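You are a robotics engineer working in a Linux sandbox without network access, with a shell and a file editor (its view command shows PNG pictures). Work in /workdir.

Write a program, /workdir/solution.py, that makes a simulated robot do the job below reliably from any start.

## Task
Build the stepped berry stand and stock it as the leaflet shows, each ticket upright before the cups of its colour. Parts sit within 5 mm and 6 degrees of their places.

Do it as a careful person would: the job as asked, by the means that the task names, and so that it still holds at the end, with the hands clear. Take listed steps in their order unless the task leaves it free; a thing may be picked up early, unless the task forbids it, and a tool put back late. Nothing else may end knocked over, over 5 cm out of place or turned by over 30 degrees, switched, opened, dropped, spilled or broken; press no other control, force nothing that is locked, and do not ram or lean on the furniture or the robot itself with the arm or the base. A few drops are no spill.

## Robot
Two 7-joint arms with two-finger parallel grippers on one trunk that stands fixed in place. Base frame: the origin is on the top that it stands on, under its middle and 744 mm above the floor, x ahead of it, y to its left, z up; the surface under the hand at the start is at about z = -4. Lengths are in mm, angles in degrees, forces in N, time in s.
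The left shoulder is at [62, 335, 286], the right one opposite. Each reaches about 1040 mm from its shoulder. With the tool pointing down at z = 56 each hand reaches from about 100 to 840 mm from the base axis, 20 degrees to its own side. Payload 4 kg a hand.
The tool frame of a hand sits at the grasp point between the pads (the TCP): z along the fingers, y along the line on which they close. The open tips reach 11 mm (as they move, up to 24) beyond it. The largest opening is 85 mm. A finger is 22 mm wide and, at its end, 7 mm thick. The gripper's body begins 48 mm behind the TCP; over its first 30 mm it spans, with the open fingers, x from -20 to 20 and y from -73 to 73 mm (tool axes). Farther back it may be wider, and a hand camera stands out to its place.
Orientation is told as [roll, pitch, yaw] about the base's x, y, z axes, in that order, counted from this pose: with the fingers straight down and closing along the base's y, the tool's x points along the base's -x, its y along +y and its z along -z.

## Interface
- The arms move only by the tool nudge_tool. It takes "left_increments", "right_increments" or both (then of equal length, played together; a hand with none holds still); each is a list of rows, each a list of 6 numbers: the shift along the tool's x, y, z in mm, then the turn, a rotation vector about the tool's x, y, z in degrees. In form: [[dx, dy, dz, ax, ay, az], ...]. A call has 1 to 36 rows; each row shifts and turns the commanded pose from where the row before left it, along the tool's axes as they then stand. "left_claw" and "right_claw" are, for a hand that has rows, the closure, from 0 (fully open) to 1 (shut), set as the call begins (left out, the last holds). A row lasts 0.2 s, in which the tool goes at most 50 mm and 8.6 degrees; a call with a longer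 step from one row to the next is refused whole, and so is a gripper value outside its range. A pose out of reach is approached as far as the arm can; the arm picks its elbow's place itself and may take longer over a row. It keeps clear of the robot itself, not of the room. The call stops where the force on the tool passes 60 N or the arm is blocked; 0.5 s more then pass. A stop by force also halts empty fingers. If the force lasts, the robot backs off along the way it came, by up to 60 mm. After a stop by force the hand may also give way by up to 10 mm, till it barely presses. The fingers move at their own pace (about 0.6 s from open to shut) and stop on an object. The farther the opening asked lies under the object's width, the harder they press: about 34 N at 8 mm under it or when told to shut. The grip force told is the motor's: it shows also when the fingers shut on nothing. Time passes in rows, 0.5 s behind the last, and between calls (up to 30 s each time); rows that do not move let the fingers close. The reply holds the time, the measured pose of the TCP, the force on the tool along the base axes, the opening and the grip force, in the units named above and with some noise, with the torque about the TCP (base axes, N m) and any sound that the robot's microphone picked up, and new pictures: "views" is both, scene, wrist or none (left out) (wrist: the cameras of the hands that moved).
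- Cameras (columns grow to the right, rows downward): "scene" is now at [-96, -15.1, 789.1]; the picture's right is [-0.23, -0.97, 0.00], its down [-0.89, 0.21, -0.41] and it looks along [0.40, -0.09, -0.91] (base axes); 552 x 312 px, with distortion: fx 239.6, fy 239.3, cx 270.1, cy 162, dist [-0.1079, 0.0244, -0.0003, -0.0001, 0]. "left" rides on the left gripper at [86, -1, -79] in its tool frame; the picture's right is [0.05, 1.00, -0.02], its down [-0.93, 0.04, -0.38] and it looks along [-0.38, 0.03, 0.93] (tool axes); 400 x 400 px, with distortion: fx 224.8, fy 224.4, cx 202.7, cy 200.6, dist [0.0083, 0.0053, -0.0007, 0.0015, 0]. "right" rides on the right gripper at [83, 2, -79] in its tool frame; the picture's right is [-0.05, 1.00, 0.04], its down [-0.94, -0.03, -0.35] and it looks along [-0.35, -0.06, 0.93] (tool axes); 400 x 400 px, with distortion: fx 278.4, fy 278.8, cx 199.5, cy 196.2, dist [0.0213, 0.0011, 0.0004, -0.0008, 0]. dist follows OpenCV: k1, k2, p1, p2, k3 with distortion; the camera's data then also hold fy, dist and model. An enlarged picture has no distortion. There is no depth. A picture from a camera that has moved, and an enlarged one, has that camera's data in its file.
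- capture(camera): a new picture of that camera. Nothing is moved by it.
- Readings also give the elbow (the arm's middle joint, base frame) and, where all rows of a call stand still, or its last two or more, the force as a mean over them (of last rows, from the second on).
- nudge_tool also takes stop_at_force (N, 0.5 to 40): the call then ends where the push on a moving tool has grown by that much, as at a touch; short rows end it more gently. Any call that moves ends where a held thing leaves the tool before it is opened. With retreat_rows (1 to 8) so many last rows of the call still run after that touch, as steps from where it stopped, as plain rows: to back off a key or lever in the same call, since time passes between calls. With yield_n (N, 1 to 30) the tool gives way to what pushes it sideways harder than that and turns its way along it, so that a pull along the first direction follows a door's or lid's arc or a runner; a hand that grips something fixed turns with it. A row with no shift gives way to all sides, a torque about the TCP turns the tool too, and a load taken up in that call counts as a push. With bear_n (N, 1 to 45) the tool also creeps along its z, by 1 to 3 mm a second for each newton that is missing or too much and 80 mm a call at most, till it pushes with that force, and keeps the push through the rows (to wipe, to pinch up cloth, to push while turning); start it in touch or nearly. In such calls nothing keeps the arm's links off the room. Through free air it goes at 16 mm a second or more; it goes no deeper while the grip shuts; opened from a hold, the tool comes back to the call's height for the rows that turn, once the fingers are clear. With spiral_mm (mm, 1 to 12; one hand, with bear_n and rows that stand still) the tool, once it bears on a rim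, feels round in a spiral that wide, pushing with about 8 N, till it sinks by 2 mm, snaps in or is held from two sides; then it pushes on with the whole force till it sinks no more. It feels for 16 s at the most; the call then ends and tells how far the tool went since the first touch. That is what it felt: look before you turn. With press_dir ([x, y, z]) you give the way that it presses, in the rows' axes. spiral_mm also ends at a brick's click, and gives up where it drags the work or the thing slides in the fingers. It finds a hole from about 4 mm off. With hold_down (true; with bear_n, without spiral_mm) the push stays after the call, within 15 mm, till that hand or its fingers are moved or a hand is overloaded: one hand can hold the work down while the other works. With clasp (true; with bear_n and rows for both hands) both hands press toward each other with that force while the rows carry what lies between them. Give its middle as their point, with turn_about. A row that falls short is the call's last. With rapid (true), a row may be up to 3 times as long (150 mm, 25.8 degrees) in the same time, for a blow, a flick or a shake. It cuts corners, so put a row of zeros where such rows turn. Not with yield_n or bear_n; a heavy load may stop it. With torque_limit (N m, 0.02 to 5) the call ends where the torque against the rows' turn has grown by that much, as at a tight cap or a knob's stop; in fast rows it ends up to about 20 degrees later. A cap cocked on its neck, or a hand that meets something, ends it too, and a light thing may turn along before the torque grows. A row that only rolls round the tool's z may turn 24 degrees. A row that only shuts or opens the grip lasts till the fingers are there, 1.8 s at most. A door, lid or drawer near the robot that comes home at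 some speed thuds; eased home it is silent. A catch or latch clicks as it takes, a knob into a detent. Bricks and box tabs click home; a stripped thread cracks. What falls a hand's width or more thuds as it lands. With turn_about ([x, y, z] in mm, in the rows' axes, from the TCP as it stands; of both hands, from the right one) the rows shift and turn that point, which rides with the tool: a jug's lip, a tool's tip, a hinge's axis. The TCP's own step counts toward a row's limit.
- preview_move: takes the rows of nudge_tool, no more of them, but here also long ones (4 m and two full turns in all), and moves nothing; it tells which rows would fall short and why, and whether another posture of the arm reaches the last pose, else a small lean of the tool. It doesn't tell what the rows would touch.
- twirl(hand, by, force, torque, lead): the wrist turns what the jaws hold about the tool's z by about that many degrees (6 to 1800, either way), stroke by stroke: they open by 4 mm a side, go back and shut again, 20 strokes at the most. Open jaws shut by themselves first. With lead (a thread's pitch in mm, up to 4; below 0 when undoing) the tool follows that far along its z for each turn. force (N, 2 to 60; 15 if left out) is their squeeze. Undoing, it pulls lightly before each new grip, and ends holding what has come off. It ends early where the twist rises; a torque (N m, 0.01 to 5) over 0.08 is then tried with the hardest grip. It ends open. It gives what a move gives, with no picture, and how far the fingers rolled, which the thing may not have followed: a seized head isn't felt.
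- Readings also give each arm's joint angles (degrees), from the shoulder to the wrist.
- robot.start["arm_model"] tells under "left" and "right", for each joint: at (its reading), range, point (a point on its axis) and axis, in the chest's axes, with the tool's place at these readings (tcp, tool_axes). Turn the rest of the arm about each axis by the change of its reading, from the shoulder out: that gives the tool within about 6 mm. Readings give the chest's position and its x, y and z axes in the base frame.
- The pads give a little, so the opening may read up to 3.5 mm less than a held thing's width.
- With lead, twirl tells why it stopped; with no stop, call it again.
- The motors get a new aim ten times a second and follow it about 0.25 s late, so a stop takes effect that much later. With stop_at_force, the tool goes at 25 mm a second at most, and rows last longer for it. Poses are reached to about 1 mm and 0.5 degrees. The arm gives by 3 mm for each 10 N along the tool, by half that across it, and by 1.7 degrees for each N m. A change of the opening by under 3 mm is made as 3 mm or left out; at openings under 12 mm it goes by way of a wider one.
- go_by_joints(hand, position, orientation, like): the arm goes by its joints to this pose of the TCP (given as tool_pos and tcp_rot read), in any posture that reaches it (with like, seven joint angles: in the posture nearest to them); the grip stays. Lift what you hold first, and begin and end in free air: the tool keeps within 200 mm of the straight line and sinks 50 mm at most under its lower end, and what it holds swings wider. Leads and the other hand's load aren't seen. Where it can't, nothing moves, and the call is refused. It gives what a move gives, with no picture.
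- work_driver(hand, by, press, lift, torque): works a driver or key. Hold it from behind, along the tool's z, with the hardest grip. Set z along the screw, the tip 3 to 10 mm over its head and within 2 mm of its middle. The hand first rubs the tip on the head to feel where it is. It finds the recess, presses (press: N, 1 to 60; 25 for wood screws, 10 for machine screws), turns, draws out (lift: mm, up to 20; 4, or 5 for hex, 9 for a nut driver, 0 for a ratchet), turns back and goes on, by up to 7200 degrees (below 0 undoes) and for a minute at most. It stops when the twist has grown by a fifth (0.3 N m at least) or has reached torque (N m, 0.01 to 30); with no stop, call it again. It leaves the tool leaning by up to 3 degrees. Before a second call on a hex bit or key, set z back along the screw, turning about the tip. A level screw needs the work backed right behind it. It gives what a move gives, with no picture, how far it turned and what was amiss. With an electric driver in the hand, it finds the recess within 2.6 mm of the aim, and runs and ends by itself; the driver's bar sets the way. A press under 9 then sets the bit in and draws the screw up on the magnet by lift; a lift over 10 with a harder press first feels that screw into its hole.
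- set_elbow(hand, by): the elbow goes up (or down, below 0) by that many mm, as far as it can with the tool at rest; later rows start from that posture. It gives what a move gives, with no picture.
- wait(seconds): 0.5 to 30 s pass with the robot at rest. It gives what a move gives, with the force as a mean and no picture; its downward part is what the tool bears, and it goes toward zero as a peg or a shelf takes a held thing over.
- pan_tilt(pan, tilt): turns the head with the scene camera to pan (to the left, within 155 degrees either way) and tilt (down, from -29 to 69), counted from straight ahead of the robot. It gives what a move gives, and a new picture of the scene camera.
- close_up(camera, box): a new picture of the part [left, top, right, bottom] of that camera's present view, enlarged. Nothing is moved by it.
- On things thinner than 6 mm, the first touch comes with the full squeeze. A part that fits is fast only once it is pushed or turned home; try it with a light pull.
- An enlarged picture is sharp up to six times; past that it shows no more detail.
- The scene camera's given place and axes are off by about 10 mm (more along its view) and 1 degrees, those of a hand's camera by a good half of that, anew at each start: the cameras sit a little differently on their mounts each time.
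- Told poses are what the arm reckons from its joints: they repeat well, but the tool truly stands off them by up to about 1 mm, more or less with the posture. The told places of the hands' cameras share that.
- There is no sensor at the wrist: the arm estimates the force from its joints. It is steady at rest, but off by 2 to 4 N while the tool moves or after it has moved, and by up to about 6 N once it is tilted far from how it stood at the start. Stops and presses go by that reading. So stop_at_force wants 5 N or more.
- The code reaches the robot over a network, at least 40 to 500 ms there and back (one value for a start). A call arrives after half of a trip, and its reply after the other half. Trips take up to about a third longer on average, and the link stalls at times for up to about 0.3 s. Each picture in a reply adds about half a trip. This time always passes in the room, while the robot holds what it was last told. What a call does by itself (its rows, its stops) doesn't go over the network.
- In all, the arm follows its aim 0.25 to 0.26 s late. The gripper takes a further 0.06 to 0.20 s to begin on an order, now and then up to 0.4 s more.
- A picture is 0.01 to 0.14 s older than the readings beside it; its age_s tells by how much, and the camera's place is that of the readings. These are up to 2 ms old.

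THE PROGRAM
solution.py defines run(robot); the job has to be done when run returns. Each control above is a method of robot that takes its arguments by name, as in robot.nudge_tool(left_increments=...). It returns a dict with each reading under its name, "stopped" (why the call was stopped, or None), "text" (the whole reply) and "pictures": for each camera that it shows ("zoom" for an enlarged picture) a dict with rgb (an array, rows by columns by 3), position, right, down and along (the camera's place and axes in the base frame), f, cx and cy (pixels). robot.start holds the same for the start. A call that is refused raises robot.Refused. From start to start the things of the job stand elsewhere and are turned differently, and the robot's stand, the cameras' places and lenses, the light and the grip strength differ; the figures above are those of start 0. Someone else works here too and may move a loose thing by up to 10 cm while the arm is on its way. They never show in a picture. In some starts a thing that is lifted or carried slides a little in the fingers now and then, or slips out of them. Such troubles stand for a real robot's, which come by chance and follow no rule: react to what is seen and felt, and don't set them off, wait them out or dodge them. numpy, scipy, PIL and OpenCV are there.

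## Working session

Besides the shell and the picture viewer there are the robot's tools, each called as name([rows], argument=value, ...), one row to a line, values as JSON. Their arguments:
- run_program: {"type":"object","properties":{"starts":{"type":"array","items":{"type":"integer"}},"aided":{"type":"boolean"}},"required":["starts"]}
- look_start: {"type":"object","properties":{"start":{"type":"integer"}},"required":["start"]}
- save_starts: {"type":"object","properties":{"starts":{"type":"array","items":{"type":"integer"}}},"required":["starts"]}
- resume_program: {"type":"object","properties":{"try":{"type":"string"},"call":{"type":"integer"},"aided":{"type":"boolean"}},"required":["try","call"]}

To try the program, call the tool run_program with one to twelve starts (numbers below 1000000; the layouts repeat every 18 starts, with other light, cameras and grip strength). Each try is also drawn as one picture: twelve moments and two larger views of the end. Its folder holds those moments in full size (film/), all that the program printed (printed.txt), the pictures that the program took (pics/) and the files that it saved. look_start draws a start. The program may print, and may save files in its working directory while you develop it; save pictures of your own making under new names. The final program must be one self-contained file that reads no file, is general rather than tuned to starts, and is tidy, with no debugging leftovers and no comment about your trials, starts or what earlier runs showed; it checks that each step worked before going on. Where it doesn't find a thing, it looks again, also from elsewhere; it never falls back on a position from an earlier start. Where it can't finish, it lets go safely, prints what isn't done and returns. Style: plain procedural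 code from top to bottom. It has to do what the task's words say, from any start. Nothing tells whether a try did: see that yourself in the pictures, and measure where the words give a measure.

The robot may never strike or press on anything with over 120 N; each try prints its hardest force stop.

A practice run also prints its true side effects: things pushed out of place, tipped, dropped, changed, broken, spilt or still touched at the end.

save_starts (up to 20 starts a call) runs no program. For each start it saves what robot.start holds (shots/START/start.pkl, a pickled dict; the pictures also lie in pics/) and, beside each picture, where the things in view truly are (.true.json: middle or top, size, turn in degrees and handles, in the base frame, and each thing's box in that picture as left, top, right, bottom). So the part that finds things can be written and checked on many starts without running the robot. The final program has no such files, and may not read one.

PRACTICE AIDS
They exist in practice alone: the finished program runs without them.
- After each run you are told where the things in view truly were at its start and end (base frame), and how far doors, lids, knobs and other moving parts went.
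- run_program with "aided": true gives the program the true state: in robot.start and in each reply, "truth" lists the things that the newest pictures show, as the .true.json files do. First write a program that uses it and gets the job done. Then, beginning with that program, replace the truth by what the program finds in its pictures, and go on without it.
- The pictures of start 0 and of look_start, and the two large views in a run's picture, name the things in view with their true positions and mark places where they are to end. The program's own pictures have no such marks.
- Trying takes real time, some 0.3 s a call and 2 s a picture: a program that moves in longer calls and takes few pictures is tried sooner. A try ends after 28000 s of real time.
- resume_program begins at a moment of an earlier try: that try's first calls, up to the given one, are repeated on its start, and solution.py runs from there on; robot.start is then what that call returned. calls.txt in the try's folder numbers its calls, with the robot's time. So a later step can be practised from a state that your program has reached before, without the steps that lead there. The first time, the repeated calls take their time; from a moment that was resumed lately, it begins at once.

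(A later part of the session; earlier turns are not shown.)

```bash
cd /workdir; cat src/30_see.py src/40_act.py
```

```text
# ---------------------------------------------------------------- fitting shapes to pictures

def lens(view, correction):
    """Matrix from the base frame to pixels; the correction is shift, turn and change of focal length in percent."""
    focal = view.focal * (1 + correction[6] / 100)
    inner = np.array([[focal, 0, view.middle[0], 0], [0, focal, view.middle[1], 0], [0, 0, 1, 0], [0, 0, 0, 1]])
    return inner @ inverse(view.pose @ twist(correction))


def lens_of(w, view):
    return lens(view, w.correction[view.camera])


def eye_of(w, view):
    return (view.pose @ twist(w.correction[view.camera]))[:3, 3]


def project(matrix, points):
    seen = apply(matrix, points)
    return seen[..., :2] / np.maximum(seen[..., 2:], 1e-3) - 1e6 * (seen[..., 2:] < 10)


def on_level(w, view, pixels, level):
    """Where the rays through pixels meet a level plane."""
    pixels, eye = np.asarray(pixels, float), eye_of(w, view)
    rays = apply(inverse(lens_of(w, view)), np.concatenate([pixels, np.ones_like(pixels[..., :1])], -1)) - eye
    return eye + rays * (level - eye[2]) / np.minimum(rays[..., 2:], -1e-3)


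def in_picture(view, pixels, border=3):
    return ((pixels > border) & (pixels < np.array(view.image.shape[1::-1]) - 1 - border)).all(-1)


def sample(image, pixels):
    flat = np.clip(pixels, -9, 9999).astype(np.float32).reshape(-1, 2)
    padded = np.resize(flat, (len(flat) // 1024 + 1, 1024, 2))
    values = cv2.remap(image, padded, None, cv2.INTER_LINEAR, borderMode=cv2.BORDER_REPLICATE)
    return values.reshape(-1, *image.shape[2:])[:len(flat)].reshape(*pixels.shape[:-1], *image.shape[2:])


def hidden(points, eye, blocks, margin):
    """Which points have a block between them and the eye."""
    behind = np.zeros(len(points), bool)
    for first in range(0, len(points) * bool(len(blocks)), 2000):
        start = within_blocks(points[first:first + 2000], blocks)
        way = within_blocks(eye, blocks) - start + 1e-9
        half = blocks[:, 12:15] + blocks[:, 15:] + margin
        a, b = (-half - start) / way, (half - start) / way
        behind[first:first + 2000] = (np.maximum(np.minimum(a, b).max(-1), 0) < np.minimum(np.maximum(a, b).min(-1), 0.9)).any(-1)
    return behind


def visible_edges(w, view, thing, pose):
    """The thing's edge samples that the view should show: its outline, or that of its face where a thin part lies flat."""
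    eye, placed = eye_of(w, view), sized(pose, w.scale)
    own_eye = apply(inverse(placed), eye)
    along, inner, outer = np.einsum("ni,nji->jn", unit(own_eye - thing.edges[:, :3]), thing.edges[:, 3:12].reshape(-1, 3, 3))
    outline = np.abs(thing.edges[:, 7]) > 0.99 if lies_flat(thing, pose) else outer <= 0
    edges = thing.edges[outline & (inner > 0) & (np.abs(along) < 0.96) & (thing.edges[:, 2] >= thing.sunk)]
    edges = edges[in_picture(view, project(lens_of(w, view) @ placed, edges[:, :3]))]
    points = apply(placed, edges[:, :3])
    return edges[~(hidden(edges[:, :3], own_eye, thing.core, -0.15) | hidden(points, eye, view.robot, 1.5)
                   | hidden(points, eye, part_blocks(w, [thing]), -0.3))]


def edge_pixels(matrix, edges):
    """Pixels of edge samples and the directions from them into their faces."""
    pixels = project(matrix, edges[:, :3])
    along = unit(project(matrix, edges[:, :3] + 0.2 * edges[:, 3:6]) - pixels)
    return pixels, along[..., ::-1] * [1, -1]


def find_steps(view, pixels, inward, tints, reach):
    """Offset and strength of the colour step nearest to each expected edge point."""
    offsets = np.arange(-reach - 3, reach + 3.01, 0.5)
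    sideways = inward[:, None, None, ::-1] * [1, -1] * np.array([-1.5, -0.5, 0.5, 1.5])[:, None]
    colours = sample(view.image, pixels[:, None, None] + inward[:, None, None] * offsets[:, None, None] + sideways).mean(2)
    slope = ndimage.gaussian_filter1d((colours * tints[:, None]).sum(-1), 1.8, axis=1, order=1) * 2
    slope /= colours.mean((1, 2))[:, None] + 15
    before, middle, after = slope[:, 4:-6], slope[:, 5:-5], slope[:, 6:-4]
    peaks = np.where((middle >= before) & (middle > after), np.maximum(middle, 0), 0)
    best = np.arange(len(pixels)), np.argmax(peaks / (1 + (offsets[5:-5] / reach) ** 2), 1)
    fine = 0.25 * (after[best] - before[best]) / np.maximum(2 * middle[best] - before[best] - after[best], 1e-9)
    return offsets[5:-5][best[1]] + np.clip(fine, -0.25, 0.25), peaks[best]


def fit(sights, matrices, spread, reaches, guess=0.0):
    """Finds the unknowns that lay edge samples on the pictures' edges.

    sights pairs views with samples, matrices(unknowns) gives each pair's projection and spread says how far
    the unknowns may stray from zero. Returns them, their uncertainty and the share of samples found per pair.
    """
    spread = np.asarray(spread, float)
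    values = guess + np.zeros(len(spread))
    for reach in reaches:
        found, weights = [], []
        for (view, edges), matrix in zip(sights, matrices(values)):
            pixels, inward = edge_pixels(matrix, edges)
            offset, strength = find_steps(view, pixels, inward, edges[:, 12:], reach)
            found.append((edges[:, :3], pixels + inward * offset[:, None], inward))
            weights.append(np.clip((strength - 0.008) / 0.05, 0, 1))
        weights = np.concatenate(weights)

        def misses(unknowns):
            return np.concatenate([((project(matrix, points) - pixels) * inward).sum(1)
                                   for (points, pixels, inward), matrix in zip(found, matrices(unknowns))])

        miss = misses(values)
        rates = np.stack([misses(values + 0.001 * step) - miss for step in np.diag(spread)], 1) / 0.001
        for tolerance in reach * np.array([0.8, 0.5, 0.3, 0.25]):
            weighted = rates.T * (weights / (1 + (miss / tolerance) ** 2) ** 2 / (3 * tolerance) ** 2)
            doubt = np.linalg.inv(weighted @ rates + np.eye(len(spread)))
            step = -doubt @ (weighted @ miss + values / spread)
            values, miss = values + step * spread, miss + rates @ step
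    good = np.split((np.abs(miss) < 1.2) & (weights > 0.1), np.cumsum([len(edges) for _, edges in sights])[:-1])
    return values, np.sqrt(np.diag(doubt)) * spread, np.array([hits.mean() for hits in good])


# ---------------------------------------------------------------- moving

def call(w, control, **arguments):
    try:
        reply = getattr(w.robot, control)(**arguments)
    except w.robot.Refused as refusal:
        raise Refusal(f"{control} was refused: {refusal}") from None
    if "left_tool_pos" in reply:
        w.reading = reply
        for hand, thing in w.held.items():
            if thing:
                thing.pose = tool_of(w, hand) @ w.hold[hand]
    return reply


def tool_of(w, hand):
    roll, pitch, yaw = w.reading[hand + "_tcp_rot"]
    return shift(*w.reading[hand + "_tool_pos"]) @ turn(Z, yaw) @ turn(Y, pitch) @ turn(X, roll) @ DOWN


def joints_of(w, hand):
    return np.array(w.reading[hand + "_joint angles"])


def nudge(w, hand, rows, opening=None, **options):
    if opening is not None:
        options[hand + "_claw"] = float(np.clip(1 - opening / 85, 0, 1))
    return call(w, "nudge_tool", **{hand + "_increments": np.asarray(rows, float).tolist()}, **options)


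def set_fingers(w, hand, opening):
    return nudge(w, hand, np.zeros((3, 6)), opening)[hand + "_width"]


def grip_force(w, hand):
    """The fingers' force; a small one is lost in the noise of a single reading."""
    forces = [w.reading[hand + "_grip_force"]]
    while len(forces) < (8 if max(forces) > 0.24 else 3) and forces[0] < 2.5:
        forces.append(call(w, "wait", seconds=0.5)[hand + "_grip_force"])
    return np.mean(forces)


def rows_between(start, goal, pace):
    distance, angle = gap(start, goal)
    count = min(34, int(max(distance / pace, angle / min(8.0, pace))) + 1)
    poses = np.array([between(start, goal, i / count) for i in range(count + 1)])
    steps = inverse(poses[:-1]) @ poses[1:]
    return np.c_[steps[:, :3, 3], rotation_vector(steps)]


def glide(w, hand, goal, pace=25, opening=None):
    """Moves the tool along a straight line and lets it settle."""
    reply = nudge(w, hand, np.vstack([rows_between(tool_of(w, hand), goal, pace), np.zeros((1, 6))]), opening)
    distance, angle = gap(tool_of(w, hand), goal)
    if reply["stopped"] or distance > 8 or angle > 3:
        raise Trouble(reply["stopped"] or f"the {hand} hand fell short")


def feel(w, hand, goal, pace):
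    """Moves the tool along a straight line until it touches something; tells whether it did."""
    rows = np.vstack([rows_between(tool_of(w, hand), goal, pace), np.zeros((1, 6))])
    return bool(nudge(w, hand, rows, stop_at_force=8)["stopped"])


def carried_balls(w, hand):
    blocks = hand_blocks(w.reading[hand + "_width"])
    if w.held[hand]:
        blocks = np.vstack([blocks, moved(w.held[hand].blocks, w.hold[hand], w.scale)])
    return beads(blocks, 14)


def posture_room(w, hand, joints):
    """Clearance of the whole arm with its load; the limbs need more of it than the hand."""
    skip = [w.held[hand]]
    return np.minimum(hand_room(w, hand, chain(w.arms[hand], joints)[0], carried_balls(w, hand), skip),
                      limb_room(w, hand, joints, skip) - 5)


def route(w, hand, goal, detour):
    """Postures to pass on a clear way to the goal posture."""
    arm, start = w.arms[hand], joints_of(w, hand)
    ends = np.array([start, goal])
    end_tools, end_room = chain(arm, ends)[0], np.minimum(posture_room(w, hand, ends), 25)
    nodes = [ends]
    for way in (np.array([Z, Z]), unit(Z - 2 * end_tools[:, :3, 2])):
        joints = ends
        for rise in (50, 100, 150, 200):
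            tools = end_tools.copy()
            tools[:, :3, 3] += rise * way
            joints, reached = follow(arm, joints, tools)
            nodes.append(joints[reached])
    for share in (0, 0.33, 0.67, 1):
        first, *_, last = start + (goal - start) * share
        nodes += [[[first * keep, lean, 0, bend, 0, 180 - lean - bend, last]]
                  for keep in (1, 0.6) for lean, bend in ((-12, 115), (8, 100), (3, 86), (25, 70))]
    nodes.append((start + goal) / 2 + w.random.normal(size=(40, 7)) * [30, 20, 30, 20, 20, 25, 40] + [0, -10, 0, -10, 0, 10, 0])
    nodes = np.vstack(nodes)
    nodes = nodes[(np.arange(len(nodes)) < 2) | (joint_room(arm, nodes) > 3) & (posture_room(w, hand, nodes) > end_room.min() - 2)]
    costs = np.abs(nodes[:, None] - nodes).max(-1) + 0.3 * length(nodes[:, None] - nodes) + 25
    if detour:
        costs *= w.random.uniform(1, 2, costs.shape) * costs / 100
        costs[0, 1] = costs[1, 0] = np.inf
    checked = set()
    for _ in range(400):
        before = dijkstra(costs, indices=1, return_predecessors=True)[1]
        if before[0] < 0:
            break
        path = [0]
        while path[-1] != 1:
            path.append(before[path[-1]])
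        legs = [leg for leg in zip(path, path[1:]) if leg not in checked]
        if not legs:
            return nodes[path[1:]]
        for a, b in legs:
            joints = np.linspace(nodes[a], nodes[b], int(length(nodes[a] - nodes[b]) / 3) + 8)
            tools = chain(arm, joints)[0]
            away = length(tools[:, None, :3, 3] - end_tools[:, :3, 3])
            checked.add((a, b))
            if (posture_room(w, hand, joints) < np.minimum((end_room - 3 + away / 10).min(1), 22)).any():
                costs[a, b] = costs[b, a] = np.inf
    raise Trouble(f"no clear way for the {hand} arm")


def travel(w, hand, goal):
    """Takes the arm to a posture, by another way if the robot refuses the first."""
    if np.abs(joints_of(w, hand) - goal).max() < 1.5:
        return
    for detour in (False, True, True):
        try:
            for joints in route(w, hand, goal, detour):
                tool = chain(w.arms[hand], joints)[0][0]
                reply = call(w, "go_by_joints", hand=hand, position=tool[:3, 3].tolist(), like=joints.tolist(),
                             orientation=Rotation.from_matrix((tool @ DOWN)[:3, :3]).as_euler("xyz", degrees=True).tolist())
                if reply["stopped"] or gap(tool_of(w, hand), tool)[0] > 10:
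                    raise Trouble(reply["stopped"] or f"the {hand} arm fell short")
        except Refusal:
            print("REFUSED", joints_of(w, hand), joints)  # DEV
            continue
        call(w, "wait", seconds=0.5)
        return
    raise Trouble(f"the {hand} arm was refused every way")


def best_postures(w, hand, paths, skip=()):
    """For each row of tool poses, the best posture in which to begin it and its cost (infinite if there is none)."""
    arm, swivels = w.arms[hand], np.array([0, 14, -14, 28, -28, 44, -44, 60, -60, 80, -80])
    poses = np.repeat(paths, len(swivels), 0)
    first, usable = postures(arm, poses[:, 0], np.tile(swivels, len(paths)))
    cost = np.where(usable, np.tile((swivels / 60) ** 2, len(paths)) + (first[:, 0] / 115) ** 6, np.inf)
    joints, worst = first.copy(), np.zeros(len(first))
    for i in range(paths.shape[1]):
        alive = np.flatnonzero(np.isfinite(cost))
        if not len(alive):
            break
        joints[alive], reached = follow(arm, joints[alive], poses[alive, i])
        slack, room = joint_room(arm, joints[alive]), limb_room(w, hand, joints[alive], skip)
        cost[alive[~reached | (slack < 3) | (room < 12)]] = np.inf
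        strain = (np.maximum(1 - slack / 16, 0) ** 2 + np.maximum(1 - room / 50, 0) ** 2
                  + 0.3 * np.maximum(1 - np.abs(joints[alive, 5]) / 20, 0) ** 2)
        worst[alive] = np.maximum(worst[alive], 5 * strain)
    cost = (cost + worst).reshape(len(paths), -1)
    return first.reshape(len(paths), -1, 7)[np.arange(len(paths)), cost.argmin(1)], cost.min(1)


def visit(w, hand, tools, costs=0.0):
    """Takes the tool to whichever of the poses suits the arm best."""
    joints, strain = best_postures(w, hand, tools[:, None], [w.held[hand]])
    strain += costs + np.abs(joints - joints_of(w, hand)).max(1) / 200
    strain[hand_room(w, hand, tools, carried_balls(w, hand), [w.held[hand]]) < 22] = np.inf
    if not np.isfinite(strain.min()):
        raise Trouble(f"the {hand} hand cannot get there")
    travel(w, hand, joints[strain.argmin()])


def back_off(w, hand):
    """Raises the hand a little, as far as that goes."""
    tool = tool_of(w, hand)
    if tool[2, 3] < 200:
        nudge(w, hand, rows_between(tool, shift(z=LIFT) @ tool, 15))


# ---------------------------------------------------------------- taking pictures

def camera_pose(picture):
    pose = shift(*picture["position"])
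    pose[:3, :3] = Rotation.from_matrix(np.c_[picture["right"], picture["down"], picture["along"]]).as_matrix()
    return pose


def snap(w, camera, box=None):
    """An undistorted view, white balanced, with the robot's shape at that moment."""
    box = [int(value) for value in ([0, 0, *w.cameras[camera]["size"]] if box is None else box)]
    picture = call(w, "close_up", camera=camera, box=box)["pictures"]["zoom"]
    return SimpleNamespace(camera=camera, pose=camera_pose(picture), focal=picture["f"],
                           middle=np.array([picture["cx"], picture["cy"]]), maps={},
                           image=(picture["rgb"] * w.balance[camera]).astype(np.float32),
                           robot=np.vstack([arm_blocks(w, "left"), arm_blocks(w, "right"), mast_blocks()[:-1]]))


def snap_at(w, camera, points):
    """An enlarged view that frames the points as far as the camera sees them."""
    data = w.cameras[camera]
    pose = w.head if camera == "scene" else tool_of(w, camera) @ w.mount[camera]
    seen = apply(inverse(pose @ twist(w.correction[camera])), points)
    flat = np.clip(seen[:, :2] / np.maximum(seen[:, 2:], 1), -1.5, 1.5)
    radius = (flat ** 2).sum(1, keepdims=True)
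    size, (first, second) = data["size"], data.get("dist", (0, 0))[:2]
    pixels = np.clip(flat * (1 + first * radius + second * radius ** 2) * data["f"] + [data["cx"], data["cy"]], 0, size)
    span = size * np.clip((np.ptp(pixels, axis=0) / size).max(), 0.22, 1)
    corner = np.clip((pixels.min(0) + pixels.max(0) - span) / 2, 0, size - span)
    return snap(w, camera, np.r_[corner, corner + span])


def turn_head(w, pan, tilt):
    w.head = camera_pose(call(w, "pan_tilt", pan=float(pan), tilt=float(tilt))["pictures"]["scene"])


def stitched(tiles):
    """One view from enlarged views that were taken from the same place."""
    focal = tiles[0].focal
    middle = np.max([tile.middle * focal / tile.focal for tile in tiles], 0)
    size = middle + np.max([(tile.image.shape[1::-1] - tile.middle) * focal / tile.focal for tile in tiles], 0)
    total = 0
    for tile in tiles:
        zoom = focal / tile.focal
        weight = np.outer(*[np.hanning(count) for count in tile.image.shape[:2]])[..., None] ** 2 + 1e-6
        total += cv2.warpAffine((np.dstack([tile.image, np.ones_like(weight)]) * weight).astype(np.float32),
                                np.c_[zoom * np.eye(2), middle - zoom * tile.middle], tuple(size.astype(int)))
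    return varied(tiles[0], middle=middle, image=total[..., :3] / np.maximum(total[..., 3:], 1e-12))


def panorama(w):
    size = w.cameras["scene"]["size"]
    corners = [np.array([x, y]) for y in (0, 0.32, 0.64) for x in (0, 0.32, 0.64)]
    return stitched([snap(w, "scene", np.r_[corner * size, (corner + 0.36) * size]) for corner in corners])
```

```bash
cd /workdir; cat src/70_plan.py src/72_check.py
```

```text
# ---------------------------------------------------------------- planning a transfer

def new_grip(point, width, depth, facing, lean, cost):
    """A way to hold a thing: the pads close on the point, and their tips reach the depth beyond it.

    Unleaned, the hand comes down the z of the facing pose and closes along its y.
    """
    pose = shift(*point) @ facing @ turn(Y, lean) @ DOWN @ shift(z=depth - tip_reach(width))
    return SimpleNamespace(pose=pose, width=width, release=min(width + SLACK, 85), cost=cost + (lean / 16) ** 2)


def low_grip(point, width, above, facing, lean, cost):
    """A grip on a flat thing in which the tips stay just above the point on its underside."""
    return new_grip(point + (above + 11 * abs(np.sin(np.radians(lean)))) * facing[:3, 2], width, 0, facing, lean, cost)


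def grips(w, thing):
    """The ways to hold the thing, cheapest first; the dearest ones serve when it has fallen over."""
    s, plain, leans = w.scale, np.eye(4), np.array([0, 12, -12, 24, -24, 36, -36, 48, -48])
    spins = turn(Z, [0, 180])
    if thing.kind == "cup":
        found = [new_grip(s * (CUP.rim - 1) * Z, 2 * s * CUP.rim_radius, depth, plain, lean, (20 - depth) / 3)
                 for depth in (20, 13) for lean in [*leans, 58, -58, 68, -68, 82, -82]]
    elif thing.kind == "side":
        found = [new_grip(s * np.array([6, 0, z]), s * SIDE.thickness, 14, spin, lean, (z - 50) / 20 + 3 * i)
                 for z in (50, 56) for i, spin in enumerate(spins) for lean in leans]
        found += [low_grip(s * np.array([x, face * SIDE.thickness / 2, top / 2]), s * top, 1.5, turn(X, 90 * face) @ spin, lean, cost)
                  for x, top, cost in ((-12, SIDE.low + SIDE.rise, 10), (-40, SIDE.low, 14))
                  for face in (-1, 1) for spin in spins for lean in leans]
    elif thing.kind == "tread":
        found = [low_grip(x * X, s * TREAD.width, 2.5, plain, lean, abs(x) / 10 + abs(lean) / 12)
                 for x in (0, 25, -25, 50, -50, 75, -75, 100, -100) for lean in leans]
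        found += [low_grip(s * np.array([x, 0, TREAD.height]), s * TREAD.width, 1.5, turn(X, 180), lean, 10 + abs(x) / 10)
                  for x in (0, 60) for lean in (0, 25, 45)]
        found += [new_grip(s * np.array([x, 14, TREAD.height / 2]), s * TREAD.height, 14, turn(X, -90) @ spin, lean, 10)
                  for x in (-37, 37) for spin in spins for lean in (0, 25, 45)]
    else:
        # A ticket is held by its faces, near the end that is farther from the camera, so that the knuckles pass between the cups.
        found = [new_grip([x * s, 0, s * TICKET.height - 5], s * TICKET.thickness, 7, plain, lean, abs(x - 17) / 10)
                 for x in (17, 22, 8, -17) for lean in leans]
        flat, underside = turn(X, -90), -s * TICKET.thickness / 2
        found += [low_grip(np.array([0, underside, 27 * s]), s * TICKET.length, 0.7, flat @ turn(Z, -90) @ spin, lean, 30)
                  for spin in spins for lean in [*leans, 60]]
        found += [low_grip(np.array([0, underside, s * TICKET.height / 2]), s * TICKET.height, 0.7, flat @ spin, 0, 32)
                  for spin in spins]
    body, fitting = moved(thing.blocks, plain, s), []
    for grip in found:
        balls = beads(hand_blocks(grip.width)[:5], 8)
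        if clearance(apply(grip.pose, balls[:, :3])[None], balls[:, 3], body)[0] > 3:
            fitting += [varied(grip, hand=hand, opening=min(grip.width + spare, 85), cost=grip.cost + 5 * i)
                        for i, spare in enumerate(SPARES) for hand in HANDS]
    return sorted(fitting, key=lambda grip: grip.cost)


def best_approach(w, hand, thing, tools, opening, picking):
    """Cost, tool pose and first posture of the best of several ways to pick or place the thing, the other arm being parked."""
    w = varied(w, reading={**w.reading, other_hand(hand) + "_joint angles": PARKED})
    balls, lowered = beads(hand_blocks(opening), 6), varied(w, table=w.table - 12)
    back, up = tools @ shift(z=-HOVER if picking else -60), shift(z=LIFT) @ tools
    room = np.where((apply(tools, balls[:, :3])[..., 2] - balls[:, 3]).min(1) > w.table, 200.0, 0.0) * (tools[:, 2, 2] < 0)
    for poses in (tools, tools @ shift(z=-15), tools @ shift(z=-35), tools @ shift(z=-60), back, shift(z=LIFT / 2) @ tools, up):
        alive = room > 1
        if alive.any():
            room[alive] = np.minimum(room[alive], hand_room(lowered, hand, poses[alive], balls, [thing]))
    alive = room > 1
    if not alive.any():
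        return np.inf, None, None
    paths = np.stack([back, (back + tools) / 2, tools, (tools + up) / 2, up], 1)[alive]
    joints, cost = best_postures(w, hand, paths if picking else paths[:, ::-1], [thing])
    cost += 6 * np.maximum(1 - room[alive] / 12, 0) ** 2 + (joints[:, 6] / 200) ** 2
    return cost.min(), tools[alive][cost.argmin()], joints[cost.argmin()]


def best_pick(w, thing, grip):
    return best_approach(w, grip.hand, thing, thing.pose @ likenesses(thing) @ grip.pose, grip.opening, True)


def best_place(w, thing, grip, targets):
    return best_approach(w, grip.hand, thing, targets @ grip.pose, grip.release, False)


def plan_transfer(w, things, options, targets):
    """The thing and the grip with which one of the targets is reached most easily, or None."""
    best = None
    for grip in options:
        for thing in things:
            limit = best.cost if best else np.inf
            cost = grip.cost + 2 * thing.misses[grip.hand] + 0.5 * (np.abs(joints_of(w, other_hand(grip.hand)) - PARKED).max() > 10)
            if cost < limit:
                effort, tool, joints = best_pick(w, thing, grip)
                cost += effort
            if cost < limit:
                effort, end, _ = best_place(w, thing, grip, targets)
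                cost += effort
            if cost < limit:
                best = SimpleNamespace(thing=thing, hand=grip.hand, grip=grip, cost=cost, tool=tool, joints=joints,
                                       target=end @ inverse(grip.pose))
    return best


def free_rests(w, thing, turned):
    """Poses in which the thing, so turned, can rest on a free part of the table: the best few for each direction."""
    places = grid([120, -480], [600, 481], 30, w.table)
    blocks = np.vstack([surroundings(w, [thing])[1:], mast_blocks(), own_column(w, "left"), own_column(w, "right")])
    balls = beads(moved(thing.blocks, resting(w, thing, turned), w.scale), 20)
    rests = [np.empty((0, 4, 4))]
    for yaw in turn(Z, np.arange(0, 360, 30)):
        poses = np.array([shift(*place) for place in places]) @ yaw
        room = clearance(apply(poses, balls[:, :3]), balls[:, 3], blocks)
        best = np.argsort(length(places - 340 * X) / 15 - np.minimum(room, 55) + w.random.uniform(0, 8, len(room)))[:4]
        rests.append(poses[best[room[best] > 18]] @ resting(w, thing, turned))
    return np.concatenate(rests)


def free_slots(w, thing):
    """Poses in which the thing, if it is a ticket, can stand in the rack."""
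    tickets = [other for other in w.things if other.kind == thing.kind == "ticket"]
    taken = [other.pose for other in tickets if other is not thing and other.pose is not None]
    return np.reshape([other.rack @ likenesses(thing) for other in tickets
                       if other.rack is not None and all(gap(other.rack, pose)[0] > 45 for pose in taken)], (-1, 4, 4))


def rest_choices(w, thing):
    """Groups of poses in which the thing can be put down, the safest first: in a rack, upright, on end, as it lies."""
    if thing.kind == "ticket":
        yield free_slots(w, thing)
        yield np.reshape([side.rack @ shift(x) @ turn(X, lean) @ likenesses(thing) for side in w.things for x in (-60, 0, 60)
                          for lean in (-12, 12) if side.kind == "side" and side.rack is not None], (-1, 4, 4))
    for angle in {"side": (0, 90), "tread": (0, 90, -90)}.get(thing.kind, [0]):
        yield free_rests(w, thing, turn(Y, angle))
    lying = np.concatenate([turn(X, tilt) @ likenesses(thing) for tilt in LYING[thing.kind]])
    yield free_rests(w, thing, lying[np.argmax(lying[:, 2, :3] @ thing.pose[2, :3])])


def plan_relay(w, thing, options, goals):
    """A transfer of the thing to a rest from which it can be taken to a goal or at least to a safer rest; or None."""
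    without = varied(w, things=[other for other in w.things if other is not thing])
    first = [grip for grip in options if best_pick(w, thing, grip)[0] < np.inf]
    final = [grip for grip in options if best_place(w, thing, grip, goals)[0] < np.inf]
    stages = [(final, goals)]
    for rests in rest_choices(w, thing) if first and final else ():
        untried = rests
        for _ in range(8):
            plan = len(untried) and plan_transfer(w, [thing], first, untried)
            if not plan:
                break
            if any(plan_transfer(without, [varied(thing, pose=plan.target)], *stage) for stage in stages):
                return plan
            untried = untried[[max(gap(rest, plan.target)) > 20 for rest in untried]]
        if len(untried) and tilt_of(thing.pose) > 20:
            stages.append(([grip for grip in options if best_place(w, thing, grip, untried[:12])[0] < np.inf], untried))
    return None


# ---------------------------------------------------------------- checking by sight

def seated(w):
    return [thing for thing in w.things if thing.seat is not None]


def loose(w):
    return [thing for thing in w.things[1:] if thing.seat is None]


def lose(w, thing):
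    thing.last_seen, thing.pose, thing.seat = middle_of(w, thing, thing.pose), None, None


def whole_stand(w):
    """The plinth and all that sits on it as one thing."""
    edges, core = [w.plinth.edges], [w.plinth.core]
    for part in seated(w):
        seat = sized(np.eye(4), 1 / w.scale) @ sized(part.seat, w.scale)
        edges.append(moved_edges(part.edges, seat))
        core.append(moved(part.blocks, seat))
    return varied(w.plinth, edges=np.vstack(edges), core=np.vstack(core))


def set_base(w, base, pose):
    """Notes a new place of the plinth, with all that sits on it, or of a slot of the rack."""
    base.pose = shift(*pose[:2, 3], base.pose[2, 3]) @ turn(Z, yaw_of(pose))
    for thing in seated(w):
        thing.pose = w.plinth.pose @ thing.seat


def overview(w):
    return snap_at(w, "scene", apply(w.plinth.pose, np.vstack([oblong(0, 0, z, 340, 290) for z in (0, 130)])))


def check_base(w, view, base):
    """Updates the place of the stand or of a slot from a close view; returns the share of its outline that was seen."""
    pose, support = refine(varied(w, things=loose(w)), [view], whole_stand(w) if base is w.plinth else base, base.pose,
                           [3, 3, 0.3, 0.01, 0.01, 1], [8, 5, 3, 2, 2])
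    print("  stand", d6(base.pose, pose)[[0, 1, 2, 5]], round(support, 2))  # DEV
    if support < 0.25 or gap(pose, base.pose)[0] > 5:
        return 0.0
    set_base(w, base, pose)
    return support


def watch_stand(w, close):
    """Makes sure with the scene camera and a close view that the stand has not been moved."""
    view, stand, world = overview(w), whole_stand(w), varied(w, things=loose(w))
    pose, support = refine(world, [view], stand, stand.pose, [8, 8, 0.1, 0.01, 0.01, 3], [14, 12, 8, 5, 3, 2, 2])
    seen = support > 0.55 and len(visible_edges(world, view, stand, pose)) > 60
    print("  watch", d6(w.plinth.pose, pose)[[0, 1, 5]], round(support, 2), len(visible_edges(world, view, stand, pose)))  # DEV
    if seen and gap(pose, stand.pose)[0] > 3:
        set_base(w, w.plinth, pose)
    if check_base(w, close, w.plinth) < 0.55 and not seen:
        w.stand_lost = True
        raise Trouble("the stand is not seen where it was")


def check_loose(w, view, thing):
    """Updates the place of a thing that is about to be taken."""
    before = thing.pose
    pose, support = locate(w, view, thing, [3, 3, 0.3, 0.1, 0.1, 0.01 if thing.kind == "cup" and tilt_of(before) < 10 else 2])
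    print("  loose", d6(before, pose)[[0, 1, 2, 5]], round(support, 2))  # DEV
    if support > TRUST[thing.kind]:
        thing.pose = pose
    elif not find_upright(w, view, thing, (before[:3, 3], 130)):
        lose(w, thing)
    if thing.pose is None or gap(before, thing.pose)[0] > 7:
        raise Trouble(f"the {thing.name} is not where it was")


def check_neighbours(w, view, thing, point):
    """Updates the places of the other loose things round the point, as far as the view shows them well."""
    for other in loose(w):
        if other is thing or other.pose is None:
            continue
        spots = apply(sized(other.pose, w.scale), other.spots)
        shown = open_to(w, view, spots) & ~hidden(spots, eye_of(w, view), part_blocks(w, [other]), 0)
        if shown.mean() < 0.8 or length(spots - point).min() > 180:
            continue
        before = other.pose
        pose, trust = best_match(w, [view], other, [before], [4, 4, 0.1, 0.1, 0.1, 2])
        if trust > TRUST[other.kind]:
            other.pose = pose
        elif not find_upright(w, view, other, (before[:3, 3], 130)) and painted(w, view, other, before) < 0.5:
            lose(w, other)
        if other.pose is None or gap(before, other.pose)[0] > 7:
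            raise Trouble(f"the {other.name} has been moved")


def check_seat(w, views, thing):
    """Tells whether a part sits where it belongs; if not, it counts as lost."""
    shown = sum(len(visible_edges(w, view, thing, thing.pose)) for view in views)
    pose, support = refine(w, views, thing, thing.pose, [2, 2, 2, 2, 2, 2], [8, 5, 3, 2, 2])
    distance, angle = misfit(thing, pose, thing.pose)
    print("  seat", thing.name, d6(thing.pose, pose), round(support, 2), shown)  # DEV
    if shown > 11 * len(views) and (support < 0.35 or distance > 4.5 or angle > 5.5):
        lose(w, thing)
    return thing.seat is not None


# ---------------------------------------------------------------- watching what the fingers hold

def texture(view):
    logs = np.log(view.image + 12)
    return np.tanh((cv2.GaussianBlur(logs, (0, 0), 1.5) - cv2.GaussianBlur(logs, (0, 0), 5)) / 0.08)


def imprint(w, view, cup):
    """Points on the near side of a cup and the pattern that they show."""
    heights = np.r_[np.arange(4, 46, 3), np.arange(46, 62)]
    radii = np.interp(heights, [0, CUP.rim, 55, 62], [CUP.foot_radius, CUP.neck_radius, 16, 0])
    points = np.vstack([circle(0, 0, z, radius, int(2.5 * radius)) for z, radius in zip(heights, radii)]) * w.scale
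    eye = apply(inverse(cup.pose), eye_of(w, view))
    points = points[(unit(points - np.minimum(points[:, 2:] + 2, 35) * Z) * unit(eye - points)).sum(1) > 0.2]
    return points, sample(texture(view), project(lens_of(w, view) @ cup.pose, points)).ravel()


def track_cup(w, view, tool, grasp, swing):
    """The slid and swung pose in which a held cup shows its imprint best, and how well it does."""
    pose, (points, pattern) = tool @ grasp.hold, grasp.imprint
    pivot = shift(*apply(pose, CUP.rim * w.scale * Z)) @ turn(Z, bearing(*tool[:2, 1]) - 90)
    image, slide = texture(view), np.zeros(3)
    for ranges in ((np.arange(-6, 7, 2), np.arange(-12, 21, 1.5), swing + np.arange(-18, 19, 3)), 3 * [np.arange(-1.5, 1.6, 0.5)]):
        slides = slide + np.stack(np.meshgrid(*ranges), -1).reshape(-1, 3)
        poses = turn(Y, slides[:, 2])
        poses[:, 0, 3], poses[:, 2, 3] = slides[:, 0], -slides[:, 1]
        poses = pivot @ poses @ inverse(pivot) @ pose
        match = np.concatenate([unit(sample(image, project(lens_of(w, view) @ some, points)).reshape(len(some), -1)) @ unit(pattern)
                                for some in np.array_split(poses, 10)])
        best = np.argmax(match - np.abs(slides) @ [0.02, 0.005, 0.005])
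        slide = slides[best]
    return poses[best], match[best]


def track_board(w, view, tool, grasp, thing):
    """The pose of a held flat part; notes in the grasp when it has slid."""
    axes = shift(*-tool[:3, 3]) @ tool
    steady, support = refine(w, [view], thing, tool @ grasp.hold, [0.4, 0.8, 0.3, 0.3, 0.15, 0.3], [3, 2, 2], axes)
    slid, better = locate(w, view, thing, [3, 0.8, 3, 0.4, 4, 0.4], axes)
    print("  board", round(support, 2), round(better, 2), end="")  # DEV
    if better < 0.4 or better < support + 0.05 or gap(slid, steady)[0] < 2.5 and support > 0.65:
        return steady
    print(" SLID", end="")  # DEV
    grasp.hold, grasp.slid = inverse(tool) @ slid, thing.kind in EDGE_ON
    return slid


def feels_load(w, hand):
    return w.reading[hand + "_width"] > 1.5 and grip_force(w, hand) > 0.2


def check_hold(w, hand):
    """Updates how the thing sits in the fingers; returns the view."""
    view, thing, grasp = snap(w, hand), w.held[hand], w.grasp[hand]
    tool, pose = tool_of(w, hand), thing.pose
    if thing.kind == "cup":
        found, match = track_cup(w, view, tool, grasp, 0)
        if match < 0.45:
            found, match = max((track_cup(w, view, tool, grasp, swing) for swing in (0, -33, 33)), key=lambda pair: pair[1])
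        print("  match", round(match, 2), end="")  # DEV
        pose = found if match > 0.33 else pose if feels_load(w, hand) else None
    else:
        pose = track_board(w, view, tool, grasp, thing) if feels_load(w, hand) else None
    if pose is None:
        w.held[hand] = None
        lose(w, thing)
        lost(w, hand)  # DEV
        raise Trouble(f"the {thing.name} slipped out")
    print("  held", d6(tool, pose @ inverse(w.hold[hand])), w.reading[hand + "_width"], w.reading[hand + "_grip_force"])  # DEV
    thing.pose, w.hold[hand] = pose, inverse(tool) @ pose
    return view


def measure_slide(w, hand):
    """Shows the scene camera the face of a part that the hand's camera sees edge-on, to measure how it is held."""
    thing, grasp, side = w.held[hand], w.grasp[hand], np.sign(w.arms[hand].shoulder[1])
    back_off(w, hand)
    visit(w, hand, np.array([shift(*place) @ turn(Z, bearing(*(w.head[:2, 3] - place[:2])) - 90) @ turn(X, 35) @ turn(Z, spin) @ DOWN
                             for place in grid([240, 0], [421, 241], 60, [240, 300]) * [1, side, 1] for spin in (0, 180)]))
    close, tool = check_hold(w, hand), tool_of(w, hand)
    face, axes = snap_at(w, "scene", apply(thing.pose, thing.edges[:, :3] * 1.5 - 15 * Z)), shift(*-tool[:3, 3]) @ tool
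    pose, support = locate(w, face, thing, [8, 0.5, 8, 0.3, 10, 0.3], axes)
    print("  MEASURE", d6(tool, pose @ inverse(w.hold[hand])), round(support, 2), end="")  # DEV
    if support > 0.5:
        pose = refine(w, [face, close], thing, pose, [3, 0.5, 3, 0.3, 3, 0.3], [6, 4, 3, 2, 2], axes)[0]
        thing.pose = refine(w, [close], thing, pose, [2, 0.8, 0.2, 0.3, 0.1, 0.3], [5, 3, 2, 2], axes)[0]
        print("", d6(tool, thing.pose @ inverse(w.hold[hand])))  # DEV
        w.hold[hand] = grasp.hold = inverse(tool) @ thing.pose
    grasp.slid = False
```

```bash
cd /workdir; cat src/75_move_parts.py src/78_recover.py src/80_world.py; ls runs/030_start15; cat runs/030_start15/printed.txt | wc
```

```text
# ---------------------------------------------------------------- picking and placing

def take_hold(w, hand, thing, grip):
    w.held[hand], w.hold[hand] = thing, inverse(tool_of(w, hand)) @ thing.pose
    w.grasp[hand] = SimpleNamespace(release=grip.release, hold=w.hold[hand], origin=thing.pose, slid=False)


def let_go(w, hand):
    """Opens the fingers a little, draws them back and opens them fully."""
    set_fingers(w, hand, w.grasp[hand].release)
    w.held[hand] = None
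    glide(w, hand, tool_of(w, hand) @ shift(z=-60), 12)
    set_fingers(w, hand, 85)


def raise_load(w, hand, goal, pace, rest=1):
    nudge(w, hand, np.vstack([rows_between(tool_of(w, hand), goal, pace), np.zeros((rest, 6))]))
    check_hold(w, hand)
    if gap(tool_of(w, hand), goal)[0] > 3:
        glide(w, hand, goal, pace)


def pinch(w, hand, opening, force):
    """Closes the fingers from the opening on, bit by bit, until they press lightly; returns the opening asked last.

    They take no short steps, so each one starts from a wider opening.
    """
    for opening in opening - 0.12 * np.arange(30):
        set_fingers(w, hand, opening + 3.6)
        set_fingers(w, hand, opening)
        if grip_force(w, hand) > force:
            break
    return opening


def grip_cup(w, hand, cup, grip):
    """Finds the lightest grip in which the thin cup does not slide when it is lifted a little; tells whether there is one."""
    tool, rim, opening = tool_of(w, hand), CUP.rim * w.scale * Z, grip.width - 1.2
    pose = shift(*-tool[:3, 1] * apply(inverse(tool) @ cup.pose, rim)[1]) @ cup.pose
    for force in (0.5, 0.7, 0.9, 1.1):
        opening = pinch(w, hand, opening, force)
        print("  pinch", round(opening - grip.width, 1), round(w.reading[hand + "_width"] - grip.width, 1))  # DEV
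        cup.pose = pose
        take_hold(w, hand, cup, grip)
        if not feels_load(w, hand):
            break
        w.grasp[hand].imprint = imprint(w, snap(w, hand), cup)
        raise_load(w, hand, shift(z=6) @ tool, 6, 5)
        if length(apply(w.hold[hand], rim) - apply(w.grasp[hand].hold, rim)) < 2:
            return True
        glide(w, hand, tool, 3)
        w.hold[hand] = w.grasp[hand].hold
    return False


def grip_board(w, hand, thing, grip):
    """Grips firmly, but a ticket only lightly where it is taken edge to edge; tells whether the fingers hold it."""
    if thing.kind == "ticket" and grip.width > 20:
        set_fingers(w, hand, grip.width + 4)
        feel(w, hand, shift(z=-4) @ tool_of(w, hand), 1)
        pinch(w, hand, grip.width + 0.8, 1.5)
    else:
        set_fingers(w, hand, grip.width - np.interp(w.strength, STRENGTHS, SQUEEZE))
    take_hold(w, hand, thing, grip)
    print("  grip", round(w.reading[hand + "_width"] - grip.width, 1), w.reading[hand + "_grip_force"])  # DEV
    return w.reading[hand + "_width"] < grip.width + 2.5 and feels_load(w, hand)


def pick(w, plan):
    thing, hand = plan.thing, plan.hand
    print(thing.name, hand, "cost", round(plan.cost, 1), "lean", round(180 - tilt_of(plan.tool)), thing.pose[:3, 3])  # DEV
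    tool_on_thing = inverse(thing.pose) @ plan.tool
    thing.misses[hand] += 1
    travel(w, other_hand(hand), PARKED)
    travel(w, hand, plan.joints)
    view = snap(w, hand)
    check_loose(w, view, thing)
    check_neighbours(w, view, thing, thing.pose[:3, 3])
    try:
        glide(w, hand, thing.pose @ tool_on_thing @ shift(z=-60), 10, plan.grip.opening)
        for short in (28, 0):
            check_loose(w, snap(w, hand), thing)
            if feel(w, hand, thing.pose @ tool_on_thing @ shift(z=-short), 5):
                raise Trouble(f"the fingers met something beside the {thing.name}")
    except Trouble:
        glide(w, hand, plan.tool @ shift(z=-HOVER), 12)
        raise
    tool = tool_of(w, hand)
    pose, support = refine(w, [snap(w, hand)], thing, thing.pose, [1.5, 1.5, 0.3, 0.1, 0.1, 1], [4, 3, 2, 2])
    if support > TRUST[thing.kind]:
        thing.pose = pose
    if not (grip_cup if thing.kind == "cup" else grip_board)(w, hand, thing, plan.grip):
        let_go(w, hand)
        raise Trouble(f"the fingers did not get hold of the {thing.name}")
    if thing.sunk and gap(thing.rack, thing.pose)[0] < 8:
        thing.rack = shift(*thing.pose[:2, 3], thing.rack[2, 3]) @ turn(Z, yaw_of(thing.pose))
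    thing.sunk = 0
    raise_load(w, hand, shift(z=LIFT) @ tool, 8)


def carry_over(w, hand, targets):
    """Takes the held thing above the handiest of the targets; returns that target and the view from there."""
    thing, grasp = w.held[hand], w.grasp[hand]
    for _ in range(4):
        if grasp.slid:
            measure_slide(w, hand)
        cost, tool, joints = best_approach(w, hand, thing, targets @ inverse(w.hold[hand]), grasp.release, False)
        if cost == np.inf:
            raise Trouble(f"the {thing.name} cannot be set down as it is held")
        target = tool @ w.hold[hand]
        travel(w, hand, joints)
        view = check_hold(w, hand)
        if not grasp.slid and max(gap(tool @ w.hold[hand], target)) < 8:
            break
    return target, view


def goals_of(thing, seated_pose):
    """The poses in which the thing may be let go into its seat."""
    return seated_pose @ shift(z=LET_GO[thing.kind]) @ likenesses(thing)


def insert(w, hand, base, seat):
    """Sets the held thing into a seat of the base; returns the seat turned the way in which the thing went in."""
    thing, grasp = w.held[hand], w.grasp[hand]
    entry, free = ENTRY[thing.kind] * w.scale, LET_GO[thing.kind]
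    for attempt, (x, y) in enumerate(PROBES):
        grasp.slid |= attempt == 2 and thing.kind in EDGE_ON
        if attempt == 0 or grasp.slid:
            target, view = carry_over(w, hand, goals_of(thing, base.pose @ seat))
            seat = inverse(base.pose) @ target @ shift(z=-free)
            if base is w.plinth:
                watch_stand(w, view)
        glide(w, hand, base.pose @ seat @ shift(x, y, entry + 10) @ inverse(w.hold[hand]), 8)
        check_base(w, check_hold(w, hand), base)
        if grasp.slid and attempt % 3 < 2:
            continue
        tool = base.pose @ seat @ shift(x, y) @ inverse(w.hold[hand])
        for height in (6, 3):
            glide(w, hand, shift(z=entry + height) @ tool, 4)
        feel(w, hand, shift(z=free - 1) @ tool, 2.5)
        check_hold(w, hand)
        distance, angle = misfit(thing, thing.pose, base.pose @ seat @ shift(z=free))
        print("  in", d6(base.pose @ seat, thing.pose))  # DEV
        if distance < 0.42 * (entry - free) and angle < (5 if thing.colour else 2.5):
            let_go(w, hand)
            thing.pose = base.pose @ seat
            return seat
        glide(w, hand, shift(z=8) @ tool_of(w, hand), 4)
    raise Trouble(f"the {thing.name} did not go into its seat")


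def put_down(w, hand, rests):
    """Sets the held thing down in one of the poses."""
    thing = w.held[hand]
    rest, view = carry_over(w, hand, rests)
    check_neighbours(w, view, thing, rest[:3, 3])
    if any(gap(rest, slot)[0] < 1 for slot in free_slots(w, thing)):
        insert(w, hand, new_thing("slot", rest), np.eye(4))
        thing.sunk = RACK.depth
        return
    glide(w, hand, shift(z=30) @ rest @ inverse(w.hold[hand]), 8)
    check_hold(w, hand)
    glide(w, hand, shift(z=20) @ rest @ inverse(w.hold[hand]), 6)
    feel(w, hand, shift(z=-1.5) @ rest @ inverse(w.hold[hand]), 2.5)
    let_go(w, hand)
    thing.pose = rest


def fetch(w, name, seat):
    """Picks up a thing of that name so that it can be set into the seat, by way of a rest if need be; returns the hand."""
    choice = [thing for thing in loose(w) if thing.name == name and thing.pose is not None]
    if not choice:
        raise Trouble(f"no {name} was found")
    goals, options = goals_of(choice[0], w.plinth.pose @ seat), grips(w, choice[0])
    strays = [thing for thing in choice if thing.last_seen is not None]
    for _ in range(4):
        for things in (strays, choice):
            plan = direct = plan_transfer(w, things, options, goals)
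            for thing in things:
                plan = plan or plan_relay(w, thing, options, goals)
            if plan:
                break
        if not plan:
            break
        pick(w, plan)
        if direct:
            return plan.hand
        put_down(w, plan.hand, plan.target[None])
    raise Trouble(f"no {name} can be taken to its seat")


def set_aside(w, hand):
    """Puts the held thing in a safe place, or else back where it was."""
    thing, grasp = w.held[hand], w.grasp[hand]
    back_off(w, hand)
    rests = next(rest_choices(w, thing))
    reachable = len(rests) and best_approach(w, hand, thing, rests @ inverse(w.hold[hand]), grasp.release, False)[0] < np.inf
    put_down(w, hand, rests if reachable else grasp.origin[None])


def lower_here(w, hand):
    thing = w.held[hand]
    feel(w, hand, shift(z=w.table - heights(w, thing, thing.pose)[0]) @ tool_of(w, hand), 5)
    let_go(w, hand)


# ---------------------------------------------------------------- after a mishap

def clear_hand(w, hand):
    """Raises the hand and parks it, unless it still holds something."""
    try:
        back_off(w, hand)
        if w.held[hand]:
            check_hold(w, hand)
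    except Trouble as trouble:
        print(f"On raising the {hand} hand: {trouble}.")
    if not w.held[hand]:
        travel(w, hand, PARKED)
        set_fingers(w, hand, 85)


def clear_hands(w):
    for hand in HANDS:
        clear_hand(w, hand)


def find_stand(w):
    for hand in HANDS:
        travel(w, hand, ALOFT if w.held[hand] else PARKED)
    stand = whole_stand(w)
    if not find_upright(varied(w, things=loose(w)), panorama(w), stand, (stand.pose[:3, 3], 130)):
        raise Trouble("the stand was not found again")
    set_base(w, w.plinth, stand.pose)
    w.stand_lost = False


def sightings(w, near):
    """Views in which to seek a lost thing, each with the part of the table to search: near the point, then everywhere."""
    near = np.r_[near[:2], w.table]
    yield snap_at(w, "scene", near + circle(0, 0, 0, 190)), (near, 170)
    for view in close_views(w, near, 400, [(None, 10)]):
        yield view, (near, 200)
    whole = panorama(w)
    yield whole, None
    for point in patrol(w, whole, near):
        for view in close_views(w, point, 460, [(None, 0)]):
            yield view, None


def examine(w, thing, pose):
    """Looks from close by and from several sides at what seems to be the lost thing; tells whether it is."""
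    thing.pose, middle = pose, middle_of(w, thing, pose)
    views = close_views(w, middle, 250 if thing.colour else 340, [(0, 20), (-70, -15), (70, -15)])
    thing.pose = None
    if not views:
        return False
    pose, trust = match_fallen(w, views, thing, (middle, 80))
    if thing.rack is not None and length(thing.rack[:3, 3] - middle) < 100:
        racked = best_match(w, views, varied(thing, sunk=RACK.depth), [thing.rack], [5, 2, 0.5, 2, 0.1, 1])
        if racked[1] > max(trust - 0.03, FOUND[thing.kind]):
            (pose, trust), thing.sunk = racked, RACK.depth
    print("  EXAMINE", thing.name, pose is not None and (middle_of(w, thing, pose), round(tilt_of(pose))), round(trust, 2))  # DEV
    if trust > FOUND[thing.kind]:
        thing.pose = lettering_up(w, views[0], thing, pose) if thing.kind == "ticket" and tilt_of(pose) > 20 else pose
    return thing.pose is not None


def find_lost(w, thing):
    """Looks for a thing until it is found or the whole table has been seen."""
    for view, around in sightings(w, 300 * X if thing.last_seen is None else thing.last_seen):
        if thing.sunk:
            if find_upright(w, view, thing, around):
                return
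        else:
            pose, trust = match_fallen(w, [view], thing, around)
            print("  SEEK", thing.name, view.camera, pose is not None and (middle_of(w, thing, pose), round(tilt_of(pose))), round(trust, 2))  # DEV
            if trust > 0.8 * FOUND[thing.kind] and examine(w, thing, pose):
                return


def recover(w, name):
    """Finds again what has gone astray; a part that turns out to sit in an open seat stays there."""
    if w.stand_lost:
        find_stand(w)
    for thing in loose(w):
        if thing.pose is None and (thing.last_seen is not None or thing.name == name) and not any(w.held.values()):
            find_lost(w, thing)
            if thing.pose is None:
                thing.last_seen, thing.sunk = None, 0
                continue
            for wanted, seat in open_steps(w):
                if wanted == thing.name and max(misfit(thing, thing.pose, w.plinth.pose @ seat)) < 4:
                    thing.seat = seat


def inspect_stand(w):
    """Looks from several sides whether the parts that bear nothing still sit where they belong."""
    views = close_views(w, apply(w.plinth.pose, 60 * Z), 360, [(-70, -10), (0, 20), (70, -10)])
    for view in views:
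        check_base(w, view, w.plinth)
    parts = seated(w)
    for thing in parts:
        if thing.colour or not any(other.kind == {"side": "tread", "tread": "cup"}[thing.kind] for other in parts):
            if not check_seat(w, views, thing):
                print(f"The {thing.name} has left its seat.")
    clear_hands(w)


# ---------------------------------------------------------------- the job

def new_world(robot):
    start = robot.start
    w = SimpleNamespace(robot=robot, reading=start, arms={hand: read_arm(start, hand) for hand in HANDS},
                        head=camera_pose(start["pictures"]["scene"]), balance=dict.fromkeys(CAMERAS, np.ones(3)),
                        held=dict.fromkeys(HANDS), hold={}, grasp={}, strength=0.0, stand_lost=False,
                        random=np.random.default_rng(0))
    w.cameras = {camera: {**picture, "rgb": None, "size": np.array(picture["rgb"].shape[1::-1])}
                 for camera, picture in start["pictures"].items()}
    w.mount = {hand: inverse(tool_of(w, hand)) @ camera_pose(start["pictures"][hand]) for hand in HANDS}
    return w


def open_steps(w):
    """Names and seats of the parts that the stand still lacks, in the leaflet's order."""
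    p = PLINTH
    rows = [(p.groove_y + (i - 1) * SIDE.run, p.groove_floor + SIDE.low + i * SIDE.rise) for i in range(3)]
    steps = [("side", (i * p.groove_x, p.groove_y, p.groove_floor), 90) for i in (-1, 1)]
    steps += [("tread", (0, y, z), 0) for y, z in rows]
    steps += [(f"{colour} cup", (i * TREAD.pitch, y, z + TREAD.pocket_floor), 0)
              for i, colour in enumerate(w.columns, -1) for y, z in rows]
    steps += [(f"{colour} ticket", (i * p.pitch, p.rail_y, p.slot_floor), 0) for i, colour in enumerate(w.columns, -1)]
    steps = [(name, shift(*w.scale * np.array(place)) @ turn(Z, yaw)) for name, place, yaw in steps]
    return [(name, seat) for name, seat in steps if not any(gap(seat, thing.seat)[0] < 1 for thing in seated(w))]


def do_step(w, name, seat):
    hand = next((hand for hand in HANDS if w.held[hand]), None) or fetch(w, name, seat)
    thing = w.held[hand]
    thing.seat = insert(w, hand, w.plinth, seat)
    view = snap(w, hand)
    check_base(w, view, w.plinth)
    if not check_seat(w, [view], thing):
        raise Trouble(f"the {thing.name} is not in its seat")


def build(w):
    """Works through the steps, trying each again after a mishap; tells whether the stand passed the last look."""
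    failures, most_seated = 0, 0
    while failures < 10:
        checkpoint(w)  # DEV
        try:
            if failures:
                clear_hands(w)
                for hand in HANDS:
                    if w.held[hand] and failures > 1 and not w.stand_lost:
                        set_aside(w, hand)
                if failures % 3 == 0 and seated(w) and not any(w.held.values()) and not w.stand_lost:
                    inspect_stand(w)
            if open_steps(w):
                recover(w, open_steps(w)[0][0])
            if open_steps(w):
                do_step(w, *open_steps(w)[0])
            else:
                inspect_stand(w)
                if not open_steps(w):
                    return True
                failures += 1
        except Trouble as trouble:
            print(f"TROUBLE: {trouble}.")
            failures += 1
        if len(seated(w)) > most_seated:
            failures, most_seated = 0, len(seated(w))
    return False


def give_up(w):
    """Puts down what the hands hold, if need be on whatever is below, and takes the hands away."""
    for hand in HANDS:
        for way in (set_aside, lower_here, clear_hand):
            try:
                if w.held[hand] or way is clear_hand:
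                    way(w, hand)
            except Trouble as trouble:
                print(f"On freeing the {hand} hand: {trouble}.")


def run(robot):
    w = new_world(robot)
    if not survey(w):
        give_up(w)
        print("Not done: nothing has been built, because the table could not be surveyed.")
    elif build(w):
        print("The stand is built and stocked.")
    else:
        give_up(w)
        print("Not done:", ", ".join(name for name, _ in open_steps(w)) or "the last look at the stand")
calls.txt
film
film.png
log.txt
pics
printed.txt
solution.py
v0909.pkl
v0912.pkl
v0915.pkl
v0919.pkl
v0924.pkl
v0926.pkl
v0928.pkl
v0930.pkl
v0936.pkl
v0948.pkl
v0956.pkl
v0960.pkl
v0969.pkl
v0986.pkl
v0988.pkl
v0992.pkl
v0994.pkl
v0996.pkl
v1005.pkl
v1013.pkl
v1015.pkl
v1017.pkl
v1019.pkl
v1022.pkl
v1027.pkl
v1028.pkl
v1030.pkl
v1035.pkl
v1036.pkl
v1040.pkl
v1041.pkl
v1043.pkl
v1048.pkl
v1049.pkl
v1053.pkl
v1054.pkl
v1056.pkl
v1060.pkl
v1063.pkl
v1067.pkl
v1070.pkl
v1074.pkl
v1077.pkl
v1081.pkl
v1086.pkl
v1087.pkl
v1091.pkl
v1092.pkl
v1094.pkl
v1098.pkl
v1104.pkl
v1105.pkl
v1109.pkl
v1113.pkl
v1114.pkl
v1118.pkl
v1122.pkl
v1123.pkl
v1127.pkl
v1128.pkl
v1130.pkl
v1134.pkl
v1137.pkl
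v1141.pkl
v1145.pkl
v1150.pkl
v1153.pkl
v1156.pkl
w0908.pkl
w0989.pkl
w0997.pkl
w1005.pkl
w1145.pkl
      0       0       0
```

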